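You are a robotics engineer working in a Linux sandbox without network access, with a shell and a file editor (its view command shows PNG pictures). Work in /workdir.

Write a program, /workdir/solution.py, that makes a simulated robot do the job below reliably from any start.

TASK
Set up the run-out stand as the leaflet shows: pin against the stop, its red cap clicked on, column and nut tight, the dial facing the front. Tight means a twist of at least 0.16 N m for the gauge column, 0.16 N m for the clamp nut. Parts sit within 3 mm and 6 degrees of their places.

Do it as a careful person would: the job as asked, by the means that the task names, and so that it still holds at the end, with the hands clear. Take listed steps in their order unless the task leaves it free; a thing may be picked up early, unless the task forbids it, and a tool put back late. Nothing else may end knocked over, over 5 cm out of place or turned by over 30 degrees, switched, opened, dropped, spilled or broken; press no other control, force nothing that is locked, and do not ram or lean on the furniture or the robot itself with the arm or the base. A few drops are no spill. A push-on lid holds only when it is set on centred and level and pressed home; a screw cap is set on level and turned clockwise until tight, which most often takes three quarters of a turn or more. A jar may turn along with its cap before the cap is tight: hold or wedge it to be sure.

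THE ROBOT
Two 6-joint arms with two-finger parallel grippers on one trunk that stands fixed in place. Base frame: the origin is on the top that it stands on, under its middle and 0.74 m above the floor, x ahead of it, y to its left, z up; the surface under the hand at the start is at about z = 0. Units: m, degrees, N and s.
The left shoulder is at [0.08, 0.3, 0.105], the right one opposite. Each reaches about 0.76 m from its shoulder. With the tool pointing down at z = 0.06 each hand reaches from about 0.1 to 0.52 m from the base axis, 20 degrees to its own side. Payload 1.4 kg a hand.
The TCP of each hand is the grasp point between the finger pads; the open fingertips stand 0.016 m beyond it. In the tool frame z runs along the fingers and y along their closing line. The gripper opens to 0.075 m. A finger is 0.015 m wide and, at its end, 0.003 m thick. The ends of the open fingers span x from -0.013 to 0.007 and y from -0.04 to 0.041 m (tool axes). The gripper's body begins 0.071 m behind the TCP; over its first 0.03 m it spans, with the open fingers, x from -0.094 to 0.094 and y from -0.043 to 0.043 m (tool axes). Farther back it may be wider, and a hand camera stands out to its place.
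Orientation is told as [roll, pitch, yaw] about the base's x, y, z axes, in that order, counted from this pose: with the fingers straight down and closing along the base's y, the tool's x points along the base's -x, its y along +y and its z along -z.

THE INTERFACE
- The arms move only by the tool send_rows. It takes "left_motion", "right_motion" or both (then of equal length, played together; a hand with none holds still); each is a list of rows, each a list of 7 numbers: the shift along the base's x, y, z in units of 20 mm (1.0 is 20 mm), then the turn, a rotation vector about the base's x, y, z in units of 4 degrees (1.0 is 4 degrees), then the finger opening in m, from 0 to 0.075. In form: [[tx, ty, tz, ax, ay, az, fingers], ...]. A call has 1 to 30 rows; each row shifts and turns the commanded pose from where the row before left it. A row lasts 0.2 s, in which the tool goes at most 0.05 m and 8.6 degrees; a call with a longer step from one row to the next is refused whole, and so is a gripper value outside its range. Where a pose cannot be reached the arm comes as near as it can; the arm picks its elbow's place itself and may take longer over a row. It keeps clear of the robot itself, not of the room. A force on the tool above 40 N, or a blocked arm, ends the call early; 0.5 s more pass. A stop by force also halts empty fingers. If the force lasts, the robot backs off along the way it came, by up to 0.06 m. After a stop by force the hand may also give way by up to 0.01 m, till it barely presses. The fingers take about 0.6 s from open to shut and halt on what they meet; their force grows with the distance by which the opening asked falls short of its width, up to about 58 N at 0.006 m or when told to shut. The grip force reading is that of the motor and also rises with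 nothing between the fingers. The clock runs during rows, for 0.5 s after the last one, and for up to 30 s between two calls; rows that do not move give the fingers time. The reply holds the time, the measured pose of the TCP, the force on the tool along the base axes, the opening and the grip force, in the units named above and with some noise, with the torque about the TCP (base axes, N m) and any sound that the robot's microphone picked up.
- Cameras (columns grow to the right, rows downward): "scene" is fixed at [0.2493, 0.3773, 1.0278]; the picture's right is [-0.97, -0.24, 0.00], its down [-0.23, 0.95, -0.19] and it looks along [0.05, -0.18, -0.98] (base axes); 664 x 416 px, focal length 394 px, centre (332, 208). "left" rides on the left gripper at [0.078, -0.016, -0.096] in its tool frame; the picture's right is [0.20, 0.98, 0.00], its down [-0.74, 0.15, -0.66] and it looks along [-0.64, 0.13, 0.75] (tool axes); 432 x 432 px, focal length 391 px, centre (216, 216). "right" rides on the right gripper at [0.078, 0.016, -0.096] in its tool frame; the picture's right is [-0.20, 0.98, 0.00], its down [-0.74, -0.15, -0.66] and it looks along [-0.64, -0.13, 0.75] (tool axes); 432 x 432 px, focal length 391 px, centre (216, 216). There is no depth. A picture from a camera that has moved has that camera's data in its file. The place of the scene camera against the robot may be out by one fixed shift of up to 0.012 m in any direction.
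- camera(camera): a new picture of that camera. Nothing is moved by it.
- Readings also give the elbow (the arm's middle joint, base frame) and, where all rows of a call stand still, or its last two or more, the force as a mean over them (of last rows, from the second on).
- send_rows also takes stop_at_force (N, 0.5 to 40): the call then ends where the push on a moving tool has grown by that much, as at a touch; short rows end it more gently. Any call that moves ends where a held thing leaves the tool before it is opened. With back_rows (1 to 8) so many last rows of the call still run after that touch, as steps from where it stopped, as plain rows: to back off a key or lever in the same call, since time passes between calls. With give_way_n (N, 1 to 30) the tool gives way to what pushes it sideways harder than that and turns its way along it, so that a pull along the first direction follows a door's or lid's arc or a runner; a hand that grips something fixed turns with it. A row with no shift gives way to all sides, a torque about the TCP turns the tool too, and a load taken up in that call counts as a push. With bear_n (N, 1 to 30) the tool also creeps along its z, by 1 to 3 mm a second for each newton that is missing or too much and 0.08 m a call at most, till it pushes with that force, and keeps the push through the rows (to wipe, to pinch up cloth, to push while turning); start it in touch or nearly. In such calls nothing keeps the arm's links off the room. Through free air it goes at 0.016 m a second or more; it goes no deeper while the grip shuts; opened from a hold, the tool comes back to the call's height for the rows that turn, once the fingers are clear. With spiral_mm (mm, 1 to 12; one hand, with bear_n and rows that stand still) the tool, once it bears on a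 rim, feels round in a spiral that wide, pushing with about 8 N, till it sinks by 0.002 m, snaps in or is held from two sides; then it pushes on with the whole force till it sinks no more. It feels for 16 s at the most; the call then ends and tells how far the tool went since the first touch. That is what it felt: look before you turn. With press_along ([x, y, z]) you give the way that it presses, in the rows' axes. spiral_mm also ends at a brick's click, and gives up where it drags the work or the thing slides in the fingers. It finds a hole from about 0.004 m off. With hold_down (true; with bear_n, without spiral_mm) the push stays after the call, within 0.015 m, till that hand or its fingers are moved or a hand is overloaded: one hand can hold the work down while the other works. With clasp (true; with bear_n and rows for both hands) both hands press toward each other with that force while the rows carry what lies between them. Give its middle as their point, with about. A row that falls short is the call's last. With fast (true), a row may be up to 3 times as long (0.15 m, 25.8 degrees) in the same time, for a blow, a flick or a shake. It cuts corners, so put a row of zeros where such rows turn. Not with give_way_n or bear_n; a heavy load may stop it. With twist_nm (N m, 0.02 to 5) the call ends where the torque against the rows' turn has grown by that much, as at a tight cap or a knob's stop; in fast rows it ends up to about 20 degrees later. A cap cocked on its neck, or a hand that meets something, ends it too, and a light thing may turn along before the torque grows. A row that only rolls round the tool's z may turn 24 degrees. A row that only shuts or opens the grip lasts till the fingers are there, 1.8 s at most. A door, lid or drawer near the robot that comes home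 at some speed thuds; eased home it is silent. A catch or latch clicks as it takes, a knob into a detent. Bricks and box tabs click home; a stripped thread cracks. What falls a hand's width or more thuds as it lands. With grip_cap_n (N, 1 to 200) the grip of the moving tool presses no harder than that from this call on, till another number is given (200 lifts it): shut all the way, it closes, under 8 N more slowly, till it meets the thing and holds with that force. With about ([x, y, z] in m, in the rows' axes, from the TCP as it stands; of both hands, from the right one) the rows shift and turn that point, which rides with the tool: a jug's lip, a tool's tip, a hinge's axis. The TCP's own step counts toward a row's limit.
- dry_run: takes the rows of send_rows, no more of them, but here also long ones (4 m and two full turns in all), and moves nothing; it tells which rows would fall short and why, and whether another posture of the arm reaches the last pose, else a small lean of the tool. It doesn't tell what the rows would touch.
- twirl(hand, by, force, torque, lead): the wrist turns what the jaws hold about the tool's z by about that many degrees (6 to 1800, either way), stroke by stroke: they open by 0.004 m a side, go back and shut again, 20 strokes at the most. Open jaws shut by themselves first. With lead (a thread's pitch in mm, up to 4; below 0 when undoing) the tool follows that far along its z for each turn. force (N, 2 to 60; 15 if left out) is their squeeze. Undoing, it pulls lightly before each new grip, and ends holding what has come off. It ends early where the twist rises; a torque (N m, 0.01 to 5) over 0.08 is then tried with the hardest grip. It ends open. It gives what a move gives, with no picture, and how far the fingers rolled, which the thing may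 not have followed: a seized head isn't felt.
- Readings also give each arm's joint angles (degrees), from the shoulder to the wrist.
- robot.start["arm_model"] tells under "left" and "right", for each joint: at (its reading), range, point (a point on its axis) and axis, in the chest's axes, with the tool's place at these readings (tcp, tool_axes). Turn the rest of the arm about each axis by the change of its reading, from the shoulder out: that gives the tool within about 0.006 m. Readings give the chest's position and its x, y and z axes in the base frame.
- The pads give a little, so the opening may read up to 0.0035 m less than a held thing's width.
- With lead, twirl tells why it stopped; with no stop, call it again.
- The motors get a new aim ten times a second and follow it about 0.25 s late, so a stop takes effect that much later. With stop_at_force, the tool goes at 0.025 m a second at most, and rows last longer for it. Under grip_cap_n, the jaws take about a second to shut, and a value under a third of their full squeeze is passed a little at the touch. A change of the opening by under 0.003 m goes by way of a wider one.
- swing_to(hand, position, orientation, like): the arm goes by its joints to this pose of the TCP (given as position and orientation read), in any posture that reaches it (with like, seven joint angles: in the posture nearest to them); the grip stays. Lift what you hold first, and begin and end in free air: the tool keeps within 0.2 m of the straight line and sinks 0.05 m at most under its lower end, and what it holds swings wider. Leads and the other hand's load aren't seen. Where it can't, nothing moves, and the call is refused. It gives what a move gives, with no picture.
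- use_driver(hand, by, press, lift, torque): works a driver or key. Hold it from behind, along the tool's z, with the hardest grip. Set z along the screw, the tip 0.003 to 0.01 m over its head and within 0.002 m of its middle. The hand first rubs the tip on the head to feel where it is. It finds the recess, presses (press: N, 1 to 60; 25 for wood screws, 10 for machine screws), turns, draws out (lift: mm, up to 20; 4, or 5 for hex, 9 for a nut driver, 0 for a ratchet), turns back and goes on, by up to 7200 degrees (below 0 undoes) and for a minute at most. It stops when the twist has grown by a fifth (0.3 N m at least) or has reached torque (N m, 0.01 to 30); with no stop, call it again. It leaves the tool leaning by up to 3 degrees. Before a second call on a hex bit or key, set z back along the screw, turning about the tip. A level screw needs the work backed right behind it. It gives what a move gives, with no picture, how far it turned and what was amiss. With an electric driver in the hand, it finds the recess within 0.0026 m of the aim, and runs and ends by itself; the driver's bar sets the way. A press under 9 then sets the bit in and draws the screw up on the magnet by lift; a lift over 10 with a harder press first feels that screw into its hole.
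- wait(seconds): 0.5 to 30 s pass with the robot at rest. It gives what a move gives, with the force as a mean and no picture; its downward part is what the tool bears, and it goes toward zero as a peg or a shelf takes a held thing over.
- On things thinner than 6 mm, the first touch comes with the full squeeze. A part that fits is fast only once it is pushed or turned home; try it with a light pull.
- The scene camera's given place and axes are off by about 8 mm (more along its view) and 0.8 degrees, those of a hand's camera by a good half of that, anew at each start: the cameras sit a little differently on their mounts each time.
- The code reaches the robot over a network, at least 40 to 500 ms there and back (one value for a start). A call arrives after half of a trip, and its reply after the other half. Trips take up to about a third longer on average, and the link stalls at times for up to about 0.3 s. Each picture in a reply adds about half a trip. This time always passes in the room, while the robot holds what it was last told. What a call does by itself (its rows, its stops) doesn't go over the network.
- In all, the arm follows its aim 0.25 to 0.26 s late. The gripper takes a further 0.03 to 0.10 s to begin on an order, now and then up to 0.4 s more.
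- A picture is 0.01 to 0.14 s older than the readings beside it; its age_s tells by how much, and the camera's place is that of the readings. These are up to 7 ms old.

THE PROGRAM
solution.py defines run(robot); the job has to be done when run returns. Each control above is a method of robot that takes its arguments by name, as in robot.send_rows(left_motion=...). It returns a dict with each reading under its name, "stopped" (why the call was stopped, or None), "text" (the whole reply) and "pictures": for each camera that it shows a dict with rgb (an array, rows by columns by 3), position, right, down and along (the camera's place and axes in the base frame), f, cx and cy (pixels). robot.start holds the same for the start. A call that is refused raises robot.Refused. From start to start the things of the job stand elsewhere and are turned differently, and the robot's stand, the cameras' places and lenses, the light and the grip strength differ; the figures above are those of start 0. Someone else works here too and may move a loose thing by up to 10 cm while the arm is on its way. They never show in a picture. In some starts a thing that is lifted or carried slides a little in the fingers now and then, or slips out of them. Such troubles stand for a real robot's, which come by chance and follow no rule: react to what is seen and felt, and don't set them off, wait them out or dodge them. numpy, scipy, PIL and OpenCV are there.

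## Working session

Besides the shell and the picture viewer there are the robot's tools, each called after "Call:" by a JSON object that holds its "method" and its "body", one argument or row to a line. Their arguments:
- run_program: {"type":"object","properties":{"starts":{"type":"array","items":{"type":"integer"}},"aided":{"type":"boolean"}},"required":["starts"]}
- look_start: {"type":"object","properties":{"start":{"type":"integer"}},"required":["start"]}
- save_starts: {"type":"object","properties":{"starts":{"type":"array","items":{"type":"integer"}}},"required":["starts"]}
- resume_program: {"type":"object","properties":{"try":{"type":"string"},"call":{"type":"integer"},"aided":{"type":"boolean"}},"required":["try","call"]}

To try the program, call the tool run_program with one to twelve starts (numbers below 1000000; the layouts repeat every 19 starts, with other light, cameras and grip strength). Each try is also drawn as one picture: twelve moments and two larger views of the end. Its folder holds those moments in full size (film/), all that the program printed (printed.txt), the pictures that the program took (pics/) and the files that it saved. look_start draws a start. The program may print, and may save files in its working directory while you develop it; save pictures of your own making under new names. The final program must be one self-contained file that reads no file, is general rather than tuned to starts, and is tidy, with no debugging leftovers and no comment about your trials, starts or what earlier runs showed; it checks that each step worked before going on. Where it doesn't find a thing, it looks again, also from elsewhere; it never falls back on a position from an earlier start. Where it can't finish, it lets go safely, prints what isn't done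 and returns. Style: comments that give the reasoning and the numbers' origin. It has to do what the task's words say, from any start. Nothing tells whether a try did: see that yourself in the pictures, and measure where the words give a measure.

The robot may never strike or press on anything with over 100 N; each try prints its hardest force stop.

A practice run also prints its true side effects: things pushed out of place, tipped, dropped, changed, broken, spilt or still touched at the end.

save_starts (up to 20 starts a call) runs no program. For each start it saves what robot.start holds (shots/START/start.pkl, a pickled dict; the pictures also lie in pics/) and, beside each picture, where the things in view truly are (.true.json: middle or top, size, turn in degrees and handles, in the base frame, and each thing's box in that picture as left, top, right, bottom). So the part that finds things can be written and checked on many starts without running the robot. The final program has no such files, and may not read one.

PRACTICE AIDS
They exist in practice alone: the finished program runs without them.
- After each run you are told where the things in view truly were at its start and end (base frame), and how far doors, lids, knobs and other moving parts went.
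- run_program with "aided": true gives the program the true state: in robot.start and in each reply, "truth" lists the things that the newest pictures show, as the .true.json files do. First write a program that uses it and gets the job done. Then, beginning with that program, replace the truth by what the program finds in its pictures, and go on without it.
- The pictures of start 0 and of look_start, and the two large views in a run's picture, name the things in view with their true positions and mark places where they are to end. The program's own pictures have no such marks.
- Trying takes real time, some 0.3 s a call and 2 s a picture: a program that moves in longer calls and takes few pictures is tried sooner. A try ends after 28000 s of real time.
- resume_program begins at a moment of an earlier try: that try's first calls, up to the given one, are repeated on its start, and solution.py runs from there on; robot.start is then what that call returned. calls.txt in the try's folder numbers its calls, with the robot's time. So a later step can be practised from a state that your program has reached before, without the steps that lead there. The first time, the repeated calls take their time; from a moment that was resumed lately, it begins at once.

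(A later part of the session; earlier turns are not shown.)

```bash
cd /workdir; cat src/h_fitter.py
```

```text
# ---------------------------------------------------------------- picking up and fitting

BACK = at(0, 0, -45)        # from here the camera sees a part just beyond the fingertips
PLAY = 0.02                 # how much wider than a part the fingers come to it
HOVER = 0.014               # the gap at which a part is first held over its place


def leeway(kind, seat):
    """The covariance of where a fitted part may be."""
    swing = carried(at(0, -STUD) @ seat)[:, 5] * 3 * DEG * (kind in SWINGING)
    return in_axes(doubt(1 + 2.5 * kind.way, 2), seat[:3, :3]) + np.outer(swing, swing)


def give(kind):
    """How far off a fitted part may look. Those in a socket can only lean a little, or else stand 6 mm too high."""
    return 0.003 if kind in (VEE, STOP, ROD, SLEEVE) else 0.002


class Planner:
    """Finds grips that serve at both ends of a carry, and rests for a change of grip where there are none."""
    REGRIP = 5.0        # the cost of one more carry

    def __init__(self, bench, thing, grips):
        self.bench, self.thing, self.kind, self.grips = bench, thing, thing.kind, grips
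        self.poses, self.widths, self.liking = map(np.array, zip(*grips))
        self.space = functools.cache(lambda gap: bench.space(min(gap, OPEN), False, [thing]))

    def access(self, place, play, through=True):
        """For each grip and each turn of the part, what it costs to have the hand on it at a place.

        With through, the way in and out counts too, and whether the camera sees the part from there.
        """
        poses = place.pose @ self.kind.turns @ self.poses[:, None]
        costs, out = np.full(poses.shape[:2], np.inf), (place.depth + HOVER) * place.way
        level = 0.75 if self.kind is ARM else 0.6       # how far the closing line may be from level, as a sine
        for width in set(self.widths):
            space = self.space(width + play)
            ok = (self.widths == width)[:, None] & (poses[..., 2, 2] < 0.1) & (abs(poses[..., 2, 1]) < level)
            costs[ok] = space.cost(poses[ok][:, None])
            ok &= costs < np.inf
            if through and ok.any():
                T, survey = poses[ok], self.bench.survey
                costs[ok] += space.cost(np.stack([shifted(T, out / 2), shifted(T, out), T @ at(0, 0, -22), T @ BACK], 1))
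                costs[ok] += 1.5 * space.obstacles.hides(T[:, :3, 3], (T @ BACK @ survey.mount)[:, :3, 3])
                costs[ok] += 0.3 * abs(survey.motor_joints(T)[:, 4:]).sum(1)
        return costs

    def seating(self, goal):
        """The same for the part's final place; what is screwed on needs room for a long clockwise stroke."""
        costs = self.access(goal, PLAY / 2)
        if self.kind in SCREWED:
            free = self.access(goal, PLAY, False) < 2
            run = np.cumprod([np.roll(free, steps, 1) for steps in range(12)], 0).sum(0)
            costs += np.where(run > 3, 0.7 * (12 - run), np.inf)
        return costs

    def releases(self, rest):
        """The poses in which a part may be let go to come to a rest: just so, a little higher, or leaning."""
        if rest.depth or rest.ends is not None:
            return [rest]
        pose = rest.pose
        places = [rest, rest._replace(pose=shifted(pose, 0.004 * Z), cost=rest.cost + 4, ends=pose)]
        points, middle = apply(pose, np.concatenate(self.kind.shape.corners)), apply(pose, self.kind.balance)
        base = points[points[:, 2] < 0.0015]
        for side in np.r_[pose[:3, :3].T, -pose[:3, :3].T] if len(base) else ():
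            edge = base[(base @ side).argmax()]
            reach = (edge - middle) @ side
            # It stays 12 degrees short of tipping over that edge, and its middle falls 2 cm at the most.
            lean = min(np.arctan2(reach, middle[2]) / DEG - 12, np.arctan2(0.02, reach) / DEG, 45)
            if abs(side[2]) < 0.1 and lean > 8:
                R = about(unit(np.cross(Z, side)), lean)
                leaning = frame(R, edge - R @ edge) @ pose
                lift = -apply(leaning, np.concatenate(self.kind.shape.corners))[:, 2].min()
                places.append(Place(shifted(leaning, lift * Z), cost=rest.cost + 4, ends=pose))
        return places

    def rests(self, setting, loosely):
        """The rests from which the part can get to its place, each at the cost of that.

        With them come the costs of each grip for the next leg. Loosely counts on more than the exact rests.
        """
        rests = self.bench.rests(self.thing)
        holds = np.array([self.access(rest, PLAY).min(1) for rest in rests]).reshape(len(rests), len(self.grips))
        takes, puts = holds + 0.5 * self.liking + self.REGRIP, holds + np.array([rest.cost for rest in rests])[:, None]
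        onward, eased = (takes + setting).min(1), set()
        for _ in range(5):      # rests from which the place is reached in one leg, in two, and so on
            for i in [i for i in np.argsort(onward + 50 * np.isin(range(len(rests)), list(eased))) if onward[i] < np.inf][:14 * loosely]:
                if i not in eased:
                    puts[i] = np.min([self.access(place, PLAY / 2).min(1) + place.cost for place in self.releases(rests[i])], 0)
                    eased.add(i)
            leg = (puts + onward[:, None]).min(0, initial=np.inf)
            onward = np.minimum(onward, (takes + leg).min(1))
        return [rest._replace(cost=rest.cost + cost) for rest, cost in zip(rests, onward) if cost < np.inf], leg

    def setting(self, goal):
        return self.seating(goal).min(1) + self.liking

    def first_leg(self, start, goal):
        """The rests to choose from if the part cannot go straight to its place, and the picks that get it there.

        A pick is a grip, a turn of the part as it lies, and the fingers' play; the best comes first.
        """
        plays, setting = (PLAY, 0.35 * PLAY), self.setting(goal)
        taking = np.array([self.access(start, play) + 3 * (play < PLAY) for play in plays])
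        least, rests, leg = taking.min((0, 2)), [], setting
        for loosely, fair in (False, self.REGRIP + 3), (True, 6 * self.REGRIP):
            if (least + leg).min() > fair and least.min() < np.inf:
                places, costs = self.rests(setting, loosely)
                if (least + costs + 0.5 * self.liking).min() < (least + leg).min():
                    rests, leg = places, costs + 0.5 * self.liking
        log(' plan', self.kind.name, 'direct %.1f' % (least + setting).min(), *(['via %.1f' % (least + leg).min(), len(rests)] if rests else []))  #dbg
        if (least + leg).min() == np.inf:       # from somewhere else it may go better
            rests, leg = None, self.liking
        total = taking + leg[:, None]
        order = zip(*np.unravel_index(np.argsort(total, None)[:40], total.shape))
        return rests, [(self.grips[g], self.kind.turns[i], plays[p]) for p, g, i in order if total[p, g, i] < np.inf]

    def pushed(self, point, way):
        """The poses that the part passes on the table while a fingertip takes a point of it along a way."""
        poses, step = [self.bench.pose(self.thing)], way / 6
        for _ in range(6):
            middle = apply(poses[-1], self.kind.balance)
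            lever = (apply(poses[-1] @ inv(poses[0]), point) - middle) * [1, 1, 0]
            # The table's friction resists a turn as if it acted at some 0.6 of the part's radius.
            spin = np.cross(lever, step) / (lever @ lever + (0.6 * self.kind.radius) ** 2)
            poses.append(frame(turn(spin), middle + step - np.cross(spin, lever)) @ shifted(poses[-1], -middle))
        return poses

    def shoves(self):
        """Pushes that open up grips, the surest first: the tool's first and last pose, and where the part ends."""
        bench, shape, pose = self.bench, self.kind.shape, self.bench.pose(self.thing)
        points, middle = shape_balls(shape, pose)[:, :3], apply(pose, self.kind.balance)
        floor, around, beside, options = max(0, points[:, 2].min()), bench.space(0), self.space(0), []
        points[:, 2] = np.maximum(points[:, 2], floor + 0.012)      # so that what it lies on counts as no obstacle
        along = unit(max(pose[:3, :3].T, key=lambda axis: np.ptp(points[:, :2] @ axis[:2])) * [1, 1, 0])
        tips = np.array([frame(about(Z, bearing(middle - bench.hand.arm.foot)) @ about(Y, -lean) @ about(Z, roll) @ DOWN)
                         for roll in range(-90, 91, 30) for lean in (0, 20, 40)]) @ at(0, 0, -FINGER[0, 0])
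        for heading, end, length in itertools.product(range(0, 360, 30), (-0.35, 0, 0.35), (0.02, 0.035, 0.05)):
            way = about(Z, heading) @ along
            ray = middle + end * np.ptp(points @ along) * along - np.arange(0.1, 0, -0.001)[:, None] * way
            gaps = shape.distance(apply(inv(pose), ray))
            i = (gaps < 0.001).argmax()
            first = shifted(tips, [*(ray[i] - 0.014 * way)[:2], np.clip(middle[2], floor + 0.006, floor + 0.009)])
            last = shifted(first, (0.011 + length) * way)
            costs = around.cost(np.stack([first @ BACK, first @ at(0, 0, -20), first], 1), 0.004)
            costs += beside.cost(np.stack([(first + last) / 2, last, last @ BACK], 1), 0.004)
            if i < 4 or costs.min() == np.inf:
                continue
            # The fingertip may meet it 4 mm to either side, and slides along a face that it meets at a slant.
            tracks = [self.pushed(ray[i] + side * np.cross(Z, way), length * way) for side in (-0.004, 0.004)]
            room = [beside.obstacles.distance(apply(T @ inv(pose), points)).min() for track in tracks for T in track]
            if min(room) > min(room[0], 0.003) - 0.001:
                grips = min(np.exp(-self.access(Place(track[-1]), PLAY).min(1) / 3).sum() for track in tracks)
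                costs += 30 * length - 2 * np.log(min(grips, 6) + 0.001) + 6 * (1 - (gaps[i - 4] - gaps[i]) / 0.004)
                options += [(costs[j], first[j], last[j], between(tracks[0][-1], tracks[1][-1], 0.5)) for j in np.argsort(costs)[:4]]
        return [option[1:] for option in sorted(options, key=lambda option: option[0])[:60] if option[0] < np.inf]


class Fitter:
    """Takes a part from where it is to its place."""
    PITCH = 0.00125         # of the M8 threads
    TWIST = {COLUMN: 0.25, NUT: 0.3}    # well over what is asked; on the column's shaft the pads slip at about 0.3
    STROKE = 204            # degrees that the 30 rows of one call turn

    def __init__(self, bench):
        self.bench, self.hand, self.survey = bench, bench.hand, bench.survey
        self.looked_for = None      # the part that a search has just found; a fainter match will do for it
        self.first_hold = None      # how the part lay in the fingers as they closed, or after it last slid
        self.exit = None            # the straight way out of the tight place that the hand is in
        self.capped = False         # once the cap has clicked on, a pull at it would take the pin along

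    def withdraw(self):
        exit, self.exit = self.exit, None
        if exit is not None:
            self.hand.line(exit, 0.006)
        self.hand.resume()

    def grasp(self, thing, picks, out):
        """Close the fingers on a part, by the first of the picks that the arm can get to."""
        bench, hand = self.bench, self.hand
        bench.watch()
        for grip, turn, play in picks:
            T, gap = bench.pose(thing) @ turn @ grip.pose, min(OPEN, grip.width + play)
            space, hand.opening = bench.space(max(gap, hand.gap)), gap
            if space.go(T @ BACK, then=[shifted(T, out), T]):
                break
        else:
            raise Cornered(thing)
        log(' pick', thing.kind.name, show(grip.pose), (hand.q / DEG).round())  #dbg
        just_found, self.looked_for = thing is self.looked_for, None
        least = bench.GOOD - 0.05 if just_found else bench.SURE
        for _ in range(3):
            view = hand.look()
            if bench.sunk(thing) and any(bench.sight(view, holder) for holder in bench.loose(HOLDER)):
                least = bench.FAINT     # upright steel mirrors the mat, but the holder tells where it is
            view = bench.unexplained(view, thing)
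            match = bench.sight(view, thing, least) or bench.sight(view, thing, bench.SURE, 7)
            if not match and not (just_found and bench.hidden(view, thing)):
                raise Missing(thing)
            pose = (self.survey.camera(view.q) @ match.pose if match else bench.pose(thing)) @ turn
            T = pose @ grip.pose
            if np.linalg.norm((T @ BACK)[:3, 3] - hand.tool[:3, 3]) < 0.008:
                break
            hand.line(T @ BACK)
        bench.watch(view)
        self.exit = T @ BACK
        hand.line(shifted(T @ at(0, 0, -5), 0.005 * Z))
        hand.settle(shifted(T, 0.004 * Z), within=0.0008)       # leaning fingertips would wedge on the mat
        hand.line(T, 0.002)
        hold = inv(hand.tool) @ pose
        self.close(thing, grip.width)
        log('  gripped', hand.gap, hand.reply[hand.side + '_grip_force'], six(offset(inv(grip.pose), hold)))  #dbg
        # The pads centre the part and square it up, but leave it as it was in their own plane.
        slid = offset(np.eye(4), hold @ grip.pose) * [1, 0, 1, 0, 1, 0]
        bench.held = thing
        bench.hold = self.first_hold = nudge(np.eye(4), slid) @ inv(grip.pose)
        self.exit = shifted(T, out)

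    def close(self, thing, width):
        """Shut the fingers, and make sure by their opening that the part is between them."""
        hand, gap = self.hand, self.hand.opening
        hand.grip(0)
        if not -0.005 < hand.gap - width < 0.002:
            log('  closed on', hand.gap)  #dbg
            hand.grip(gap)
            raise Missing(thing)
        hand.width = width

    def open(self, play=PLAY / 2):
        """Take the push off and let go; the map then has the part where the fingers had it."""
        bench, hand = self.bench, self.hand
        tool, width, hand.width = hand.tool, hand.width, None
        hand.line(tool)
        hand.grip(width + play)
        bench.enter(bench.held, tool @ bench.hold, doubt(1.5, 1.5))
        bench.held, self.exit = None, tool @ BACK

    def draw_out(self, depth):
        """Lift the held part out of the holder; if it jams and takes the holder along, put both back."""
        hand, gripped, name = self.hand, self.hand.tool, self.bench.held.kind.name
        for rise in 0.012, depth + HOVER:
            hand.line(shifted(gripped, rise * Z), 0.006)
            log('  drawn %.0f' % (rise / MM), hand.force, hand.moment)  #dbg
            if np.linalg.norm(hand.moment[:2]) > 0.22:      # the holder hangs off-centre with 0.4 N m
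                hand.line(gripped, 0.003)
                self.open()
                hand.barred.append(hand.q)
                raise Setback('the %s jams in the holder' % name)

    def check_hold(self, view):
        """See how the part lies in the fingers now; it may have slid between the pads, most likely downward."""
< truncated lines 254-427 >
...- pose)[:3, 3] @ way
            if short > max(enough, 0.004) and attempt % 2:      # sight has failed twice: feel for the hole
                hand.line(hand.tool)
                hand.send([hand.aim] * 3, bear_n=10, spiral_mm=3, press_along=(-way).tolist())
                home = shifted(hand.tool, -((hand.tool @ bench.hold - pose)[:3, 3] @ way) * way)
                short = self.slide(home, way, kind.depth, 15, enough)
            log('  insert', kind.name, attempt, 'short %.1f' % (short / MM), hand.snapped)  #dbg
            if short < enough + 0.0005:
                return pose @ inv(bench.hold)
            hand.line(hand.tool)
            self.exit = shifted(hand.tool, max(0.004, kind.depth + 0.008 - short) * way)
            self.withdraw()
        raise Setback('the %s does not go into its place' % kind.name)

    def click_on(self, seat):
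        """Push the cap over the pin's end until it snaps.

        The camera looks down on it and so tells its height worst; that is tried out in steps of the chamfer's width.
        """
        hand, depth = self.hand, CAP.depth
        for steps in (0, 1, -1), (-2, 2, 0, -3):
            seen, way = self.line_up(seat, depth + 0.004)
            for step in steps:
                home = shifted(seen, (0.0007 + 0.0025 * step) * Z)      # the hand sinks a little as it advances
                self.exit = shifted(home, (depth + 0.008) * way)
                hand.settle(shifted(home, (depth + 0.003) * way), self.bench.hold[:3, 3])
                # A hard push against the pin's face would only lever the stop out of its socket.
                entered = self.slide(home, way, depth, 10, 0.003) < 0.003
                if entered and not hand.snapped:        # it snaps at about 15 N; till then the arm bends
                    self.slide(home, way, 0, 25, -0.012)
                log('  insert red cap', step, entered, hand.snapped)  #dbg
                if hand.snapped:
                    self.capped = True
                    return
                hand.line(shifted(hand.tool, 0.004 * way))
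                if entered:
                    raise Setback('the cap does not click')
        raise Setback('the cap does not go over the pin')

    def push_home(self, out):
        """Push the capped pin, which has slid that far out, back against the stop with the shut fingertips."""
        bench, hand = self.bench, self.hand
        face = bench.pose(bench.plate) @ dict(STEPS)[CAP] @ frame(p=2 * CAP.middle)
        tips = np.array([face @ turn @ frame(about(Y, tilt) @ DOWN) @ at(0, 0, -FINGER[0, 0])
                         for turn in CAP.turns for tilt in (-60, -45, -30, 30, 45, 60)])
        first, last = shifted(tips, (out + 0.008) * face[:3, 2]), shifted(tips, -0.002 * face[:3, 2])     # more would tilt the stop
        space = bench.space(0, but=[thing for thing in bench.things if thing.kind in (PIN, CAP)])
        costs = space.cost(np.stack([first @ BACK, first, last], 1)) + abs(self.survey.motor_joints(last)[:, 4:]).sum(1)
        for i in [i for i in np.argsort(costs)[:8] if costs[i] < np.inf]:
            space, hand.opening = bench.space(), 0
            if space.go(first[i] @ BACK, then=[last[i]]):
                log('  push home %.1f' % (out / MM), show(inv(face) @ last[i]))  #dbg
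                self.exit = first[i] @ BACK
                hand.settle(first[i], within=0.001)
                hand.line(last[i], 0.002)
                log('   pushed', hand.force)  #dbg
                hand.line(first[i], 0.003)
                return self.withdraw()

    def screw(self, axis):
        """Turn the held part clockwise about the z of its seat, stroke by stroke, until it is tight."""
        bench, hand, thing, hold, width = self.bench, self.hand, self.bench.held, self.bench.hold, self.hand.width

        def tool(degrees, level):
            return axis @ frame(about(Z, degrees), level * Z) @ inv(hold)

        def arc(start, end, level, lead=0.0):
            turns = np.linspace(start, end, 2 + int(abs(end - start) / 7))[1:]
            return self.survey.motor_joints(np.array([tool(a, level + lead * (a - start) / 360) for a in turns]))

        level, steps = apply(inv(axis), apply(hand.tool, hold[:3, 3]))[2], np.arange(6, self.STROKE + 1, 6)
        space = bench.space(width + PLAY, False, [thing])
        forth, back = (np.cumprod(space.cost(np.array([[tool(sense * a, level), tool(sense * a, 0)] for a in steps])) < 2.5).sum() * 6
                       for sense in (-1, 1))
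        while forth > 0 and hand.objection(arc(0, -forth, level)):
            forth -= 12
        back = min(back, self.STROKE - forth)
        while back > 0 and hand.objection(arc(0, back, level)):
            back -= 12
        log('  strokes', forth, back, 'level %.1f' % (level / MM))  #dbg
        start, total, press, stopped, tight = 0, 0, 0.003, '', False
        while not tight and total < 10 * 360 and forth + back > 40:     # neither thread has more than six turns
            try:
                before, twist = stopped, self.TWIST[thing.kind]
                stopped = hand.follow(arc(start, -forth, level - press, self.PITCH), twist_nm=twist) or ''
                now = inv(axis) @ hand.tool @ hold
                turned = (start - bearing(now[:3, 0]) + 30) % 360 - 30
                # Friction in the wrist stops a stroke now and then. At the seat the stop comes again at once
                # with the next grip, and the part holds against the hand as that eases back.
                tight = 'torque' in before and 'torque' in stopped and turned < 28 and hand.moment[2] < -0.12
                log('   stroke', stopped[:60], 'turned %.0f' % turned, show(now), hand.force, hand.moment)  #dbg
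            finally:        # what is on its thread cannot be drawn out
                self.open(0.014)
            hand.resume()
            level, press, total = max(0, level - self.PITCH * turned / 360), 0.0015, total + max(turned, 60)
            hand.must(arc(start - turned, 0 if tight else back, level))
            self.exit, start = hand.tool @ BACK, back
            if not tight:
                hand.settle(tool(start, level), hold[:3, 3], 0.001, 2)
                self.close(thing, width)
                bench.held = thing
        if not tight:
            self.open()
            raise Setback('the %s does not get tight' % thing.kind.name)

    def measure(self, view, thing, seat):
        """The match of a part that should be at a seat, with its pose on the plate, and how far off that looks."""
        kind = thing.kind
        plate = inv(self.survey.camera(view.q)) @ self.plate_here(view, SWINGING)
        match = view.match(kind.shape, plate @ seat, leeway(kind, seat), self.bench.screens(view, [thing]))
        if match: log('  seat', kind.name, 'score %.2f len %d' % (match.score, match.length), 'off %.1f' % (view.apart(kind.shape, plate @ seat, match.pose) / MM), six(offset(plate @ seat, match.pose)), snap('seat', view, [(kind.shape, match.pose)]))  #dbg
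        if match and match.score > self.bench.SURE:
            return match._replace(pose=inv(plate) @ match.pose), view.apart(kind.shape, plate @ seat, match.pose)
        return None, np.inf

    def locate(self, thing, seat):
        """A part's pose on the plate from pictures of either side, or None if they do not show it.

        For a part without play it is enough that one picture shows it at its seat.
        """
        bench, kind = self.bench, thing.kind
        weight, pulls, firm = np.linalg.inv(leeway(kind, seat)), [], kind not in (*SWINGING, CAP)
        for heading in [None] * (firm and kind not in SCREWED) + [-45, 45]:      # from above, a height does not show
            middle = apply(bench.pose(bench.plate) @ seat, kind.middle)
            view = self.hand.look() if heading is None else bench.inspect(middle, heading, 55, 0.19 + kind.radius)
            match, off = self.measure(view, thing, seat) if view else (None, np.inf)
            if firm and off < give(kind):
                return seat
            if match:
                soften = np.linalg.inv(np.eye(6) + match.H @ doubt(0.5, 0.4))      # the plate is only seen so well
                weight = weight + soften @ match.H
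                pulls.append(soften @ (match.b + match.H @ offset(seat, match.pose)))
        if pulls: log('  located', kind.name, len(pulls), six(np.linalg.solve(weight, sum(pulls))), judge_one(bench, kind), [t[1] for k in SCREWED for t in true(k) or []])  #dbg
        return nudge(seat, np.linalg.solve(weight, sum(pulls))) if pulls else None

    def confirm(self, thing, seat):
        """See that a part sits at its seat, with a margin to the 3 mm and 6 degrees that are allowed."""
        bench, kind, seen = self.bench, thing.kind, self.locate(thing, seat)
        if kind is CAP and seen is not None and seen[0, 3] - seat[0, 3] > 0.0014:
            self.push_home(seen[0, 3] - seat[0, 3])
            seen = self.locate(thing, seat)
        if seen is None:
            thing.seat = None
            raise Missing(thing)
        # The dial leans by some degrees in its hole whatever is done, which leaves less for a turn about its stem.
        shift, swing = (seen - seat)[:3] @ [*kind.middle, 1], np.linalg.norm(offset(seat, seen)[3:] * [1, 1, 1 + (kind is DIAL)])
        # Nothing lies deeper than its seat, and the pin no farther in than the stop lets it.
        shift = np.linalg.norm([max(0, shift[0]) if kind is CAP else shift[0], shift[1], max(0, shift[2])])
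        if kind is ARM and shift < 0.006:       # its play is centred later, with the dial
            thing.seat = seen
        elif shift < (0.0018 if kind is DIAL else 0.0025) and swing < 5.5 * DEG:
            thing.seat = seat
        else:
            bench.enter(thing, bench.pose(bench.plate) @ seen, doubt(1, 1.5))
            raise Setback('the %s does not sit right' % kind.name)

    def centre(self, goal):
        """Swing the gauge arm by the dial in it until it looks straight, and let go with the tool at a pose.

        The wrist is so soft that it takes a slowly growing push to overcome the arm's friction.
        """
        bench, hand, arm = self.bench, self.hand, self.bench.gauge_arm()
        stem, along = apply(bench.hold, 0.032 * Z), bench.pose(bench.plate)[:3, 0]      # where it sits in the hole
        goal, force = shifted(goal, (hand.tool - goal)[2, 3] * Z), 0.0
        for _ in range(20):
            hand.press(goal, stem, force * along)
            match, _ = self.measure(hand.look(), arm, arm.seat)
            # Where the camera does not show the arm, the readings have to do; they miss a dial that tilts in its hole.
            off = apply(match.pose, ARM_FRONT)[0] if match else (apply(hand.tool, stem) - apply(goal, stem)) @ along
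            arm.seat = at(0, STUD, 0, about(Z, off / MM / (STUD - PIN_LINE) / DEG)) @ at(0, -STUD) @ dict(STEPS)[ARM]
            log('     centre %.2f off %.1f' % (force, off / MM), bool(match), six(difference(goal, hand.tool)), hand.force, judge_one(bench, ARM))  #dbg
            if abs(off) < 0.0007 or abs(force) > 10:
                break
            force -= np.sign(off) * np.clip(250 * abs(off), 0.4, 1)     # a newton moves the hand by 2 mm at the most
        hand.line(goal, 0.002)
        self.open()

    def goal(self, kind, seat):
        plate = self.bench.pose(self.bench.plate)
        return Place(plate @ seat, plate[:3, :3] @ kind.way, kind.depth)

    def put_away(self, seat):
        """Lay the held part down where it can be taken anew."""
        thing = self.bench.held
        planner = Planner(self.bench, thing, thing.kind.grips)
        self.set_down(planner.rests(planner.setting(self.goal(thing.kind, seat)), False)[0])

    def take(self, thing, goal):
        """Get a part into the hand, with a grip that serves at its place; False if it was finished where it sat."""
        bench, hand, kind = self.bench, self.hand, thing.kind
        for _ in range(6):
            start, away = Place(bench.pose(thing), Z, bench.sunk(thing)), difference(goal.pose, bench.pose(thing))[:3]
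            along = away @ goal.way
            partly_in = np.linalg.norm(away - along * goal.way) < 0.012 and -0.006 < along < goal.depth + 0.004
            if partly_in:
                start = Place(start.pose, goal.way, goal.depth - along)
            rests, picks = Planner(bench, thing, kind.grips).first_leg(start, goal)
            self.grasp(thing, picks, (start.depth + HOVER) * start.way)
            gripped = hand.tool
            if partly_in and kind in SCREWED and self.slide(shifted(gripped, 0.008 * Z), -Z) > 0.003:       # a light pull
                hand.line(gripped)
                self.screw(frame(about(Z, bearing(bench.pose(thing)[:3, 0])), [*bench.pose(thing)[:2, 3], goal.pose[2, 3]]))
                return False
            if partly_in and kind is DIAL and along < 0.003 and alike(kind, start.pose, goal.pose, 0.022):
                self.centre(goal.pose @ inv(bench.hold))
                return False
            if start.depth and not partly_in:
                self.draw_out(start.depth)
            self.withdraw()
            self.check_hold(hand.look())
            if rests == []:
                return True
            self.set_down(bench.rests(thing) if rests is None else rests)
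        raise Setback('no grip serves for the ' + kind.name)

    def fit(self, thing, seat):
        """Get a part to its seat, from wherever it lies or from the hand."""
        bench, hand, kind = self.bench, self.hand, thing.kind
        if kind is DIAL and not bench.held:     # the nut has dragged the gauge arm round
            arm = bench.gauge_arm()
            seen = self.locate(arm, arm.seat)
            arm.seat = arm.seat if seen is None else seen
        out, *across = (inv(bench.pose(bench.plate)) @ bench.pose(thing) - seat)[:3, 3]
        if self.capped and kind in (PIN, CAP) and not bench.held and -0.004 < out < 0.04 and np.hypot(*across) < 0.005:
            self.push_home(max(out, 0))
        elif bench.held or self.take(thing, self.goal(kind, seat)):
            # The pin comes down clear of the stop, the dial where the gauge arm's hole is; then they are moved across.
            aside = bench.swing() if kind is DIAL else 0.003 * (kind is PIN)
            seat = seat @ self.bring([self.goal(kind, shifted(seat, aside * X))], True)[1]
            home = self.click_on(seat) if kind is CAP else self.insert(shifted(seat, aside * X))
            along = bench.pose(bench.plate)[:3, 0]
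            if kind in SCREWED:
                self.screw(home @ bench.hold)
            elif kind is DIAL:
                self.centre(shifted(home, -aside * along))
            else:
                if kind is PIN:
                    self.slide(shifted(hand.tool, -aside * along), along, 0, 5, -0.006)
                self.open()
        self.withdraw()
        self.confirm(thing, seat)
```

```bash
cd /workdir; cat src/f_bench.py src/i_job.py
```

```text
# ---------------------------------------------------------------- what is known to be where

# A place for a part: its pose, the direction from which it is entered, how far the part slides in,
# how much it is disliked, and the pose that the part then sinks into, if that is another.
Place = namedtuple('Place', 'pose way depth cost ends', defaults=[Z, 0, 0, None])


class Thing:
    """Loose, it has a key in the survey; fitted, a seat on the plate."""

    def __init__(self, kind):
        self.kind, self.key, self.seat = kind, None, None


class Bench:
    """The map of the table, as one hand sees it."""
    # Shares of a thing's edge: 0.65 to 0.9 are found where it is, up to 0.5 where it is half a width off.
    FAINT, GOOD, SURE = 0.3, 0.45, 0.56

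    def __init__(self, hand, idle):
        self.hand, self.idle, self.survey, self.body = hand, idle, hand.survey, robot_body([hand, idle], [idle])
        self.things, self.plate = [], Thing(PLATE)
        self.held, self.hold = None, None       # the thing in the hand, and its pose in the tool's frame
        self.unsure = Shape()                   # where things may stand that are not on the map
        self.spots = []                         # on the table, where no stranger lies
        self.phantoms = []                      # things and poses at which they were sought in vain
        self.scene_eye = None
        self.keys = itertools.count()

    def pose(self, thing):
        if thing is self.held:
            return self.hand.tool @ self.hold
        return self.survey.poses[thing.key] if thing.seat is None else self.pose(self.plate) @ thing.seat

    def loose(self, kind):
        return [thing for thing in self.things if thing.kind is kind and thing.seat is None]

    def poses(self, kind):
        return [self.pose(thing) for thing in self.loose(kind)]

    def fitted(self):
        return [thing for thing in self.things if thing.seat is not None]

    def gauge_arm(self):
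        return next(thing for thing in self.fitted() if thing.kind is ARM)

    def swing(self):
        """How far along the pin the gauge arm's front hole lies from its place."""
        return apply(self.gauge_arm().seat, ARM_FRONT)[0]

    def enter(self, thing, pose, covariance):
        """Put a thing on the map, or anew after it may have moved."""
        thing.key, thing.seat = next(self.keys), None
        self.survey.place(thing.key, pose, covariance)
        if thing not in self.things:
            self.things.append(thing)

    def stand(self, parts=None):
        """The plate and some or all of the parts on it, as one shape."""
        shape = Shape().join(PLATE.shape, np.eye(4))
        for thing in self.fitted() if parts is None else parts:
            shape.join(thing.kind.shape, thing.seat)
        return shape

    def solids(self, but=(), seen_from=np.eye(4)):
        shape = Shape()
        for thing in self.things:
            if thing not in but:
                shape.fill(thing.kind.shape, inv(seen_from) @ self.pose(thing))
        return shape

    def screens(self, view, but):
        """All that may hide something in a picture, in the camera's frame."""
        shape = self.solids([*but, self.held], self.survey.camera(view.q))
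        if self.held and self.held not in but:
            shape.fill(self.held.kind.shape, inv(self.survey.mount) @ self.hold)
        return shape

    def obstacles(self, but=()):
        shape = self.solids([*but, self.held]).fill(self.body, np.eye(4))
        for pose in self.poses(LEAFLET):
            shape.fill(WALL, pose)
        return shape

    def space(self, gap=None, loaded=True, but=()):
        load = shape_balls(self.held.kind.shape, self.hold) if self.held and loaded else None
        gap = max(self.hand.gap, self.hand.opening) if gap is None else gap
        return Space(self.hand, self.obstacles(but).fill(self.unsure, np.eye(4)), gap, load)

    def sunk(self, thing):
        """How far a thing must rise to be out of the holder."""
        foot = self.pose(thing)[:3, 3]
        inside = any(HOLDER.shape.distance(apply(inv(holder), foot + 0.005 * Z)) < -0.003 for holder in self.poses(HOLDER))
        return HOLDER_TOP * MM - foot[2] if inside else 0.0

    def free_spots(self, thing):
        """Three spots on the table with room for a leaning hand, at a distance where the arm is nimble."""
        obstacles, foot, spots = self.obstacles([thing]), self.hand.arm.foot, []

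        def worth(spot):
            return min(obstacles.distance(spot + 0.01 * Z), 0.1) - 0.5 * abs(np.linalg.norm(spot - foot) - 0.29)

        for spot in sorted(self.spots, key=worth, reverse=True):
            if len(spots) < 3 and all(np.linalg.norm(spot - other) > 0.08 for other in spots):
                spots.append(spot)
        return spots

    def rests(self, thing):
        """Places where a part can lie while the hand takes a new grip."""
        kind, obstacles, spots, places = thing.kind, self.obstacles([thing]), self.free_spots(thing), []
        if kind in (CAP, NUT):      # from a higher place the hand can take a low part from the side
            spots += [apply(holder, MM * np.array([x, 0, HOLDER_TOP])) for holder in self.poses(HOLDER) for x in (-62, -27, 35, 62)]
            spots += [apply(self.pose(self.plate), MM * np.array([x, 35, SEAT])) for x in (-72, 72)]
        for stance, period in kind.stances[kind in HOLES:]:     # those from the holder cannot stand by themselves
            for spot, heading in itertools.product(spots, np.arange(0, period, 30)):
                pose = frame(about(Z, heading), spot) @ stance
                points = apply(pose, np.concatenate(kind.shape.corners))
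                points[:, 2] = np.maximum(points[:, 2], spot[2] + 0.009)
                rolls = len(kind.turns) >= ROUND and abs(stance[2, 2]) < 0.9
                if obstacles.distance(points).min() > 0.007 and not (rolls and spot[2] > 0):
                    places.append(Place(pose, cost=9 * rolls))
        if kind is DIAL:            # in the gauge arm it can stand facing any way
            hole = self.pose(self.plate) @ shifted(dict(STEPS)[DIAL], self.swing() * X)
            places += [Place(hole @ frame(about(Z, heading)), Z, kind.depth, 2) for heading in range(30, 360, 30)]
        return places

    def makeshift_rests(self):
        """Poses just over the table for the held part, in which the hand needs hardly lean."""
        corners, places = np.concatenate(self.held.kind.shape.corners), []
        for spot, lean, height in itertools.product(self.free_spots(self.held), (0, 25), (0.002, 0.008, 0.016)):
            R = about(Z, bearing(spot - self.hand.arm.foot)) @ about(Y, -lean) @ DOWN @ self.hold[:3, :3]
            pose = frame(R, spot - R @ self.held.kind.middle * [1, 1, 0] + (height - (corners @ R[2]).min()) * Z)
            places.append(Place(pose, cost=100 + height / MM, ends=pose))
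        return places

    def unexplained(self, view, thing):
        """A picture without the edges of the other things on the map, which a lost one might be taken for."""
        eye, traces = self.survey.camera(view.q), []
        for other in self.things:
            if other is not thing and other is not self.held and other.seat is None:
                whole = other is self.plate
                parts = [part for part in self.fitted() if whole and part is not thing]
                shape, screens = self.stand(parts) if whole else other.kind.shape, self.screens(view, [thing, other, *parts])
                seen = inv(eye) @ self.pose(other)
                if view.shows(apply(seen, other.kind.middle), other.kind.radius):
                    match = other.kind in (PLATE, HOLDER) and view.match(shape, seen, doubt(2, 0.5), screens, 1)
                    seen = match.pose if match and match.score > self.GOOD else seen
                    points, normals, _ = view.trace(shape, seen, screens)
                    traces.append((apply(seen, points), normals))
        return view.without(traces)

    def sight(self, view, thing, least=GOOD, off=0):
        """Look for a loose thing, or the whole stand, where the map has it, or some mm off; a good match refines the map."""
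        whole = thing is self.plate
        shape = self.stand() if whole else thing.kind.shape
        expected, covariance = self.survey.expect(view.q, thing.key)
        spread = in_axes(doubt([off, off, 0.4 * off], [0.1 * off, 0.1 * off, 0.5 * off]), self.pose(thing)[:3, :3])
        match = view.match(shape, expected, covariance + spread, self.screens(view, [thing] + (self.fitted() if whole else [])))
        if match: log('  sight', thing.kind.name, 'score %.2f len %d' % (match.score, match.length), six(offset(expected, match.pose)), snap(thing.kind.name, view, [(shape, match.pose)]))  #dbg
        if match and match.score > least:
            if off:
                self.enter(thing, self.pose(thing), spread)
            self.survey.add(thing.key, view.q, match)
            return match

    def hidden(self, view, thing):
        """Whether other things hide most of a thing in a picture."""
        seen = inv(self.survey.camera(view.q)) @ self.pose(thing)
        behind, alone = (view.trace(thing.kind.shape, seen, screens)[2].sum() for screens in (self.screens(view, [thing]), None))
        return behind < 0.6 * alone

    def way_round(self, view, thing, seen):
        """By how many edge points a picture speaks for a part at a pose, and against it lying end for end."""
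        (edges, reverse), screens = TELLTALES[thing.kind], self.screens(view, [thing])
        matches = [view.match(edges, pose, doubt(0.4, 0.1), screens, 1) for pose in (seen, seen @ reverse)]
        return sum(sign * (match.score - self.GOOD) * match.length for sign, match in zip((1, -1), matches) if match)

    def inspect(self, target, heading, slant, distance):
        """A picture of a point, from a heading (0 is the arm's side) and a slant from the vertical."""
        toward = about(Z, bearing(self.hand.arm.foot - target) + heading) @ about(Y, slant) @ Z
        if any(self.space().go(T) for T in self.space(OPEN).viewpoints(target, toward, distance)[:3]):
            return self.wide_look()

    def wide_look(self):
        if not self.held and self.hand.opening < OPEN:      # open fingers hide less
            self.hand.grip(OPEN)
        return self.hand.look()

    def scene(self):
        return View(self.hand.robot.camera(camera='scene')['pictures']['scene'])

    def watch(self, view=None):
        """Raise Missing if a picture shows bare mat where the map has a thing: it may now stand in the way."""
        eye = self.survey.camera(view.q) if view else self.scene_eye
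        if eye is None:
            return
        view = view or self.scene()
        for thing in self.things:
            kind, seen = thing.kind, inv(eye) @ self.pose(thing)
            # A pin or a rod mirrors the mat too well for this test.
            if thing.seat is None and thing is not self.held and kind not in (PIN, ROD, LEAFLET):
                if view.shows(apply(seen, kind.middle), -kind.radius):
                    mask = view.cover(kind.shape, seen)
                    share = (view.colours[cv2.dilate(mask, np.ones((7, 7))) > 0] != MAT).sum() / mask.sum()
                    if share < 0.3: log('   watch', kind.name, 'scene' if view.q is None else 'hand', '%.2f' % share)  #dbg
                    if share < (0.5 if kind in (PLATE, HOLDER) else 0.03):
                        raise Missing(thing)


# ---------------------------------------------------------------- the job

class Job:
    """Goes through the leaflet's steps, and makes good what goes wrong on the way."""
    TRIES = 10      # for one step

    def __init__(self, robot):
        self.robot, self.hands = robot, [Hand(robot, side) for side in ('left', 'right')]
        self.bench = self.finder = self.fitter = None
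        self.parts = {}     # the thing that serves for each step, once it is chosen
        self.askew = set()  # the steps whose parts look a little off and cannot be taken out again

    def begin(self):
        """Find the work, with the arm that is nearer to it."""
        for hand in self.hands:
            hand.draw_in()
        feet, known = np.array([hand.arm.foot for hand in self.hands]), robot_body(self.hands, self.hands)
        scene = View(self.robot.camera(camera='scene')['pictures']['scene'])
        leaflet, middle = in_scene(scene, LEAFLET, known, feet), np.array([0.3, 0, 0])
        if leaflet is not None:
            known.fill(LEAFLET.shape, leaflet).fill(WALL, leaflet)
            middle = apply(leaflet, -0.29 * Y)      # the work lies in front of it
        plate = in_scene(scene, PLATE, known, feet)
        middle = middle if plate is None else plate[:3, 3]
        for hand in sorted(self.hands, key=lambda hand: np.linalg.norm(hand.arm.foot - middle)):
            log('arm', hand.side, middle, leaflet is not None and show(leaflet))  #dbg
            self.bench = Bench(hand, self.hands[hand is self.hands[0]])
            self.finder, self.fitter = Finder(self.bench, middle), Fitter(self.bench)
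            if leaflet is not None:
                self.bench.enter(Thing(LEAFLET), leaflet, doubt([20, 20, 0.5], [0.3, 0.3, 2]))
            if self.finder.first():
                return
        raise Setback('no base plate is to be seen within reach')

    def recover(self, trouble, seat, attempt):
        """Get the hand clear and the map right; where trouble comes again, the part gets a shove or a new grip."""
        bench, hand, fitter = self.bench, self.bench.hand, self.fitter
        lost, hints = getattr(trouble, 'thing', None), []
        if isinstance(trouble, Dropped):
            lost, width, hand.width = bench.held, hand.width, None
            hints = [bench.survey.poses[lost.key], bench.pose(bench.plate) @ seat]
            bench.enter(lost, bench.pose(lost), doubt(5, 5))
            bench.held = None
            hand.grip(width + PLAY / 2)
        elif lost in bench.things:
            bench.phantoms.append((lost, bench.pose(lost)))
        fitter.withdraw()
        if isinstance(trouble, Cornered) and attempt > 1:
            lost = trouble.cornered
            fitter.shove(lost)
        if lost:
            self.finder.again(lost, bench.pose(lost), hints)
            fitter.looked_for = lost
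        elif bench.held and attempt % 2 == 0:
            fitter.put_away(seat)

    def step(self, number, trouble=None):
        (kind, seat), bench = STEPS[number], self.bench
        if number not in self.parts:
            goal = apply(bench.pose(bench.plate), seat[:3, 3])
            self.parts[number] = min(bench.loose(kind), key=lambda thing: np.linalg.norm(bench.pose(thing)[:3, 3] - goal))
        thing, bench.hand.barred = self.parts[number], []
        for attempt in range(self.TRIES):
            log('STEP', number, kind.name, trouble or '', 't=%.0f' % bench.hand.reply['time']); dump(bench, number, attempt)  #dbg
            try:
                if trouble:
                    print('%s: %.80s' % (kind.name, trouble))
                    self.recover(trouble, seat, attempt)
                    if not bench.held and not isinstance(trouble, (Missing, Cornered)):     # the mishap may have upset other parts
                        self.check(number)
                if thing not in bench.things:
                    raise Missing(thing)
                self.fitter.fit(thing, seat)
                return attempt == 0
            except Setback as setback:
                trouble = setback
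            if isinstance(trouble, Cornered) and alike(kind, bench.pose(thing), bench.pose(bench.plate) @ seat, 0.008):
                thing.seat = seat       # it is built in, and a shove would upset the rest
                self.askew.add(number)
                return False
        raise GivenUp('gave up on the ' + kind.name)

    def check(self, steps):
        """Look the stand over from both sides, and fit anew what has left its place since one of the first steps."""
        bench, fitter = self.bench, self.fitter
        # What is screwed on, or has the column through it, cannot be knocked off.
        doubtful = {number: self.parts[number] for number in range(steps)
                    if STEPS[number][0] in (VEE, STOP, PIN, CAP, DIAL) and number not in self.askew}
        for heading in -45, 45:
            view = doubtful and bench.inspect(apply(bench.pose(bench.plate), 0.07 * Z), heading, 50, 0.28)
            for number, thing in list(doubtful.items()) if view else ():
                # The cap gets a closer look, as it shows best whether the pin still lies against the stop.
                if thing.kind is not CAP and fitter.measure(view, thing, STEPS[number][1])[1] < give(thing.kind):
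                    del doubtful[number]
        log('doubtful', list(doubtful))  #dbg
        for number, thing in doubtful.items():
            try:
                fitter.confirm(thing, STEPS[number][1])
            except Setback as setback:
                self.step(number, setback)

    def work(self):
        self.begin()
        for number in range(len(STEPS)):
            if not self.step(number) or number == len(STEPS) - 1:     # a part that fell may have hit another
                self.check(number + 1)

    def finish(self):
        """Put down what the hand still holds, and draw it clear."""
        bench = self.bench
        for _ in range(4 if bench else 0):
            try:
                self.fitter.withdraw()
                if bench.held:
                    self.fitter.set_down(bench.rests(bench.held))
                if bench.space().reach(np.r_[bench.hand.q[0], Hand.DRAWN_IN]):
                    return
            except Dropped:
                bench.held = bench.hand.width = None
            except Setback as setback:
                print(setback)
                bench.scene_eye = None      # a thing that has been moved need not be found any more


def run(robot):
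    job = Job(robot)
    try:
        job.work()
    except (Setback, GivenUp, robot.Refused) as setback:
        print(setback)
    finally:
        job.finish()
    done = {number for number, thing in job.parts.items() if thing.seat is not None} - job.askew
    undone = [kind.name for number, (kind, _) in enumerate(STEPS) if number not in done]
    print('Not in place: ' + ', '.join(undone) if undone else 'The stand is set up.')
    log('END', undone, judge(job))  #dbg
```

```bash
cd /workdir; sed -n 252,430p src/h_fitter.py
```

```text
    def check_hold(self, view):
        """See how the part lies in the fingers now; it may have slid between the pads, most likely downward."""
        bench, hold, best = self.bench, self.first_hold, None
        kind, screens, expected = bench.held.kind, bench.screens(view, [bench.held]), inv(self.survey.mount) @ hold
        down = carried(hold) @ np.r_[self.hand.tool[2, :3] * [MM, 0, MM], 0, 0, 0]
        roll = carried(at(0, 0, -DIAL_HUB))[:, 4] * DEG * (kind is DIAL)        # held by its rim, it turns like a wheel
        # It may be held as it was, have slid a little or, if it is long and smooth, have run through lengthwise.
        by_its_top = kind is ROD and hold[2, 2] < -0.5
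        runs = (-12, 12, -24, 24) * (kind in (PIN, ROD) and not by_its_top)
        guesses = [(0, 1.2, 1, 1), (0, 2.5, 7, 7)] + [(run, 3.5, 4, 1) for run in runs]
        for run, mm, degrees, sunk in guesses:
            spread = carried(hold) @ doubt([mm, 0.4, mm], [0.7, degrees, 0.7]) @ carried(hold).T
            spread += np.outer(down, down) * sunk ** 2 + np.outer(roll, roll) * degrees ** 2
            match = view.match(kind.shape, expected @ at(0, 0, run), spread, screens)
            if not match or match.score < (best.score + (0.15 if run else 0.06) if best else bench.FAINT):
                continue
            # A part that merely looks a little larger or smaller in this light has not moved toward the camera.
            if not best or view.apart(kind.shape, best.pose, match.pose) > 0.001:
                best, bench.hold = match, self.survey.mount @ match.pose
                self.first_hold = bench.hold if mm > 2 else hold
        if best and by_its_top:
            self.find_rod_end(view, best.pose)
            best = best._replace(pose=inv(self.survey.mount) @ bench.hold)  #dbg
        if best: log('  hold', 'score %.2f len %d' % (best.score, best.length), six(offset(np.eye(4), bench.hold @ inv(hold))), 'SLID' * (hold is not self.first_hold), 'tilt %.1f z %.1f' % (angle((self.survey.camera(view.q) @ best.pose)[:3, 2], Z), apply(self.survey.camera(view.q) @ best.pose, kind.middle)[2] / MM), [(t[2], round(t[0][2] / MM)) for t in true(kind) or []], snap('hold', view, [(kind.shape, best.pose)]))  #dbg
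        if not best:
            log('  hold NOT SEEN', snap('hold', view, [(kind.shape, expected)]))  #dbg
            self.hand.grip(0)       # a new reading of the opening tells whether it is gone

    def find_rod_end(self, view, seen):
        """The held rod's outline hardly tells how far it has run through the fingers, but its chamfer does.

        From the fingertips up, that is the first edge across the smooth side.
        """
        bench = self.bench
        heights = np.arange(apply(inv(bench.hold), FINGER[0, 0] * MM * Z)[2] / MM - 2, 120, 0.5)
        spokes = np.array([about(Z, bearing(inv(seen)[:3, 3]) + side)[:, 0] for side in range(-30, 31, 10)])
        row = view.first_step(apply(seen, MM * (5 * spokes + heights[:, None, None] * Z)))
        log('   rod end', row is not None and '%.1f' % (heights[row] - 92.3))  #dbg
        if row is not None and abs(heights[row] - 92.3) > 2.5:
            bench.hold = self.first_hold = bench.hold @ at(0, 0, heights[row] - 92.3)

    def plate_here(self, view, but=()):
        """The plate's pose as this very picture has it, so that what is left of the arm's errors cancels."""
        bench, parts = self.bench, [thing for thing in self.bench.fitted() if thing.kind not in but]
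        stand, screens = bench.stand(parts), bench.screens(view, [bench.plate, *parts])
        expected, covariance = self.survey.expect(view.q, bench.plate.key)
        spread = 2 * covariance + doubt([0.7, 0.7, 0.3], 0.1)
        match = view.match(stand, expected, spread, screens)
        if match: log('  plate', 'score %.2f len %d' % (match.score, match.length), six(offset(expected, match.pose)), snap('plate', view, [(stand, match.pose)] + ([(bench.held.kind.shape, inv(self.survey.mount) @ bench.hold)] if bench.held else [])))  #dbg
        if not match or match.length < 60:      # too little of it is in view to tell
            return bench.pose(bench.plate)
        if match.score < bench.SURE:            # it may have been pushed along
            pushed = doubt([5, 5, 0.3], [0.1, 0.1, 2])
            wide = view.match(stand, expected, covariance + pushed, screens)
            if wide and wide.score > max(bench.SURE, match.score + 0.12):
                log('  plate shifted', 'score %.2f' % wide.score, six(offset(expected, wide.pose)))  #dbg
                bench.enter(bench.plate, bench.pose(bench.plate), pushed)
                self.survey.add(bench.plate.key, view.q, wide)
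                return bench.pose(bench.plate)
            if match.score < bench.FAINT:
                raise Missing(bench.plate)
        # Neighbouring edge points err alike, so where they tell little, as of the tilt, the arm knows better.
        H, b = 0.05 * match.H, 0.05 * (match.b + match.H @ offset(expected, match.pose))
        log('   tempered', six(np.linalg.solve(H + np.linalg.inv(spread), b)))  #dbg
        return self.survey.camera(view.q) @ nudge(expected, np.linalg.solve(H + np.linalg.inv(spread), b))

    def bring(self, places, final=False):
        """Carry the held part to just before the best of some places; gives that place and the part's turn."""
        bench, kind = self.bench, self.bench.held.kind
        bench.watch()
        planner = Planner(bench, bench.held, [Grip(inv(bench.hold), self.hand.width, 0)])
        places = places if final else [place for rest in places for place in planner.releases(rest)]
        costs = [(planner.seating(place) if final else planner.access(place, PLAY / 2))[0] + place.cost for place in places]
        costs = np.reshape(costs, (len(places), len(kind.turns)))
        for i, j in zip(*np.unravel_index(np.argsort(costs, None)[:6], costs.shape)):
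            place, home = places[i], places[i].pose @ kind.turns[j] @ inv(bench.hold)
            if costs[i, j] < np.inf and bench.space().go(shifted(home, (place.depth + HOVER) * place.way), 0.016, [home]):
                return place, kind.turns[j]
        raise Setback('the arm cannot bring the %s to its place' % kind.name)

    def slide(self, home, way, depth=0, force=0, enough=0.001):
        """Take the part to a tool pose by short steps, till it stops following; gives how far it stays short.

        If that is more than enough, a push that grows up to the force takes it on.
        """
        hand, tip = self.hand, self.bench.hold[:3, 3]

        def short():
            return (apply(hand.tool, tip) - apply(home, tip)) @ way

        def note(tag):  #dbg
            miss = apply(hand.tool, tip) - apply(home, tip); log('     slide', tag, 'short %.1f' % (short() / MM), ((miss - way * short()) / MM).round(1), six(difference(hand.tool, home))[3:].round(1), hand.force)  #dbg
        level, push, hand.snapped = short(), 5, False
        while level > -0.002 and short() - level < 0.002:       # that much trailing is a push of 7 N at the most
            before, level = level, level - (0.005 if 0.007 < level < depth - 0.005 else 0.002)
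            hand.line(shifted(home, level * way), 0.0025, shifted(home, before * way))
            note('level %.1f' % (level / MM))  #dbg
        while push <= force and short() > enough and not hand.snapped and np.linalg.norm(hand.force) < 30:
            before = short()
            hand.press(shifted(home, before * way), tip, -push * way)
            note('push %d' % push)  #dbg
            push += 5 * (before - short() < 0.001)
        return short()

    def set_down(self, rests):
        """Lay the held part on the handiest of some rests or, failing that, on the table in any way that it can."""
        bench, hand, thing = self.bench, self.hand, self.bench.held
        place, turn = self.bring([*rests, *bench.makeshift_rests()])
        log('  set down', show(place.pose), place.ends is not None, 'cost %.0f' % place.cost)  #dbg
        if place.depth:
            self.insert(inv(bench.pose(bench.plate)) @ place.pose)
        else:
            home = place.pose @ turn @ inv(bench.hold)
            self.check_hold(hand.look())
            # A part that has slid a little goes down as the hand is; it rights itself.
            lowest = [apply(pose, np.concatenate(thing.kind.shape.corners))[:, 2].min() for pose in (place.pose, home @ bench.hold)]
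            home = shifted(home, (lowest[0] - lowest[1]) * Z)
            self.exit = shifted(home, HOVER * Z)
            hand.settle(shifted(home, 0.004 * Z), within=0.001)
            self.slide(home, Z)
        self.open()
        lying = (place.pose if place.ends is None else place.ends) @ turn
        shift = apply(bench.pose(thing), thing.kind.middle) - apply(place.pose @ turn, thing.kind.middle)
        bench.enter(thing, shifted(lying, shift * [1, 1, 0]), doubt(2, 1.5) if place.ends is None else doubt(4, 4))
        self.withdraw()

    def shove(self, thing):
        """With the shut fingertips, push a part that the fingers cannot get round out into the open."""
        bench, hand = self.bench, self.hand
        for first, last, lying in Planner(bench, thing, thing.kind.grips).shoves():
            space, hand.opening = bench.space(), 0
            if space.go(first @ BACK, then=[last, first]):
                log('  shove', show(bench.pose(thing)), show(first), (last - first)[:3, 3] / MM, show(lying))  #dbg
                self.exit, view, middle = first @ BACK, hand.look(), apply(bench.pose(thing), thing.kind.middle)
                match = bench.sight(view, thing, off=4)     # with the arm folded so far, the map is some mm out
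                fix = apply(self.survey.camera(view.q) @ match.pose, thing.kind.middle) - middle if match else 0.003 * Z
                first, last = shifted(first, fix), shifted(last, fix)
                log('   fix', fix / MM, bool(match))  #dbg
                hand.line(shifted(first, 0.003 * Z), 0.004)
                hand.settle(first, within=0.001, tries=2)
                with contextlib.suppress(Setback):      # as far as it will go
                    hand.line(last, 0.003, stop_at_force=25)
                bench.enter(thing, lying, doubt(10, 10))
                self.exit = shifted(hand.tool @ BACK, 0.008 * unit(first[:3, 3] - last[:3, 3]))
                return self.withdraw()
        raise Setback('the arm cannot get at the ' + thing.kind.name)

    def line_up(self, seat, gap):
        """Hold the part at a gap before its place, by sight; gives the tool's pose at home and the way out."""
        bench, hand, kind = self.bench, self.hand, self.bench.held.kind
        for _ in range(5):
            view = hand.look()
            self.check_hold(view)
            plate = self.plate_here(view)
            home, way = plate @ seat @ inv(bench.hold), plate[:3, :3] @ kind.way
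            near = shifted(home, gap * way)
            miss = difference(hand.tool @ bench.hold, near @ bench.hold)
            log('  miss', six(miss))  #dbg
            if np.linalg.norm(miss[3:]) > 12 * DEG or not bench.space(loaded=False).cost(np.array([[near]]))[0] < np.inf:
                raise Setback('the %s has turned in the fingers' % kind.name)
            hand.settle(near, bench.hold[:3, 3])
            if np.linalg.norm(miss[:3]) < 0.0015:
                break
        return home, way

    def insert(self, seat):
        """Put the held part into its place, or onto the start of its thread; gives the tool's pose at home."""
        bench, hand, kind = self.bench, self.hand, self.bench.held.kind
        enough = kind.depth + 0.001 if kind in SCREWED else 0.0015      # a thread begins up to 7 mm before the seat
        for attempt in range(4):
            home, way = self.line_up(seat, kind.depth + 0.004)
            self.exit, pose = shifted(home, (kind.depth + 0.008) * way), home @ bench.hold
            short = self.slide(home, way, kind.depth, 15, enough)
            if short > enough:      # it may be home all the same, if it has slid in the fingers
                self.check_hold(hand.look())
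                short = (hand.tool @ bench.hold - pose)[:3, 3] @ way
            if short > max(enough, 0.004) and attempt % 2:      # sight has failed twice: feel for the hole
                hand.line(hand.tool)
                hand.send([hand.aim] * 3, bear_n=10, spiral_mm=3, press_along=(-way).tolist())
```

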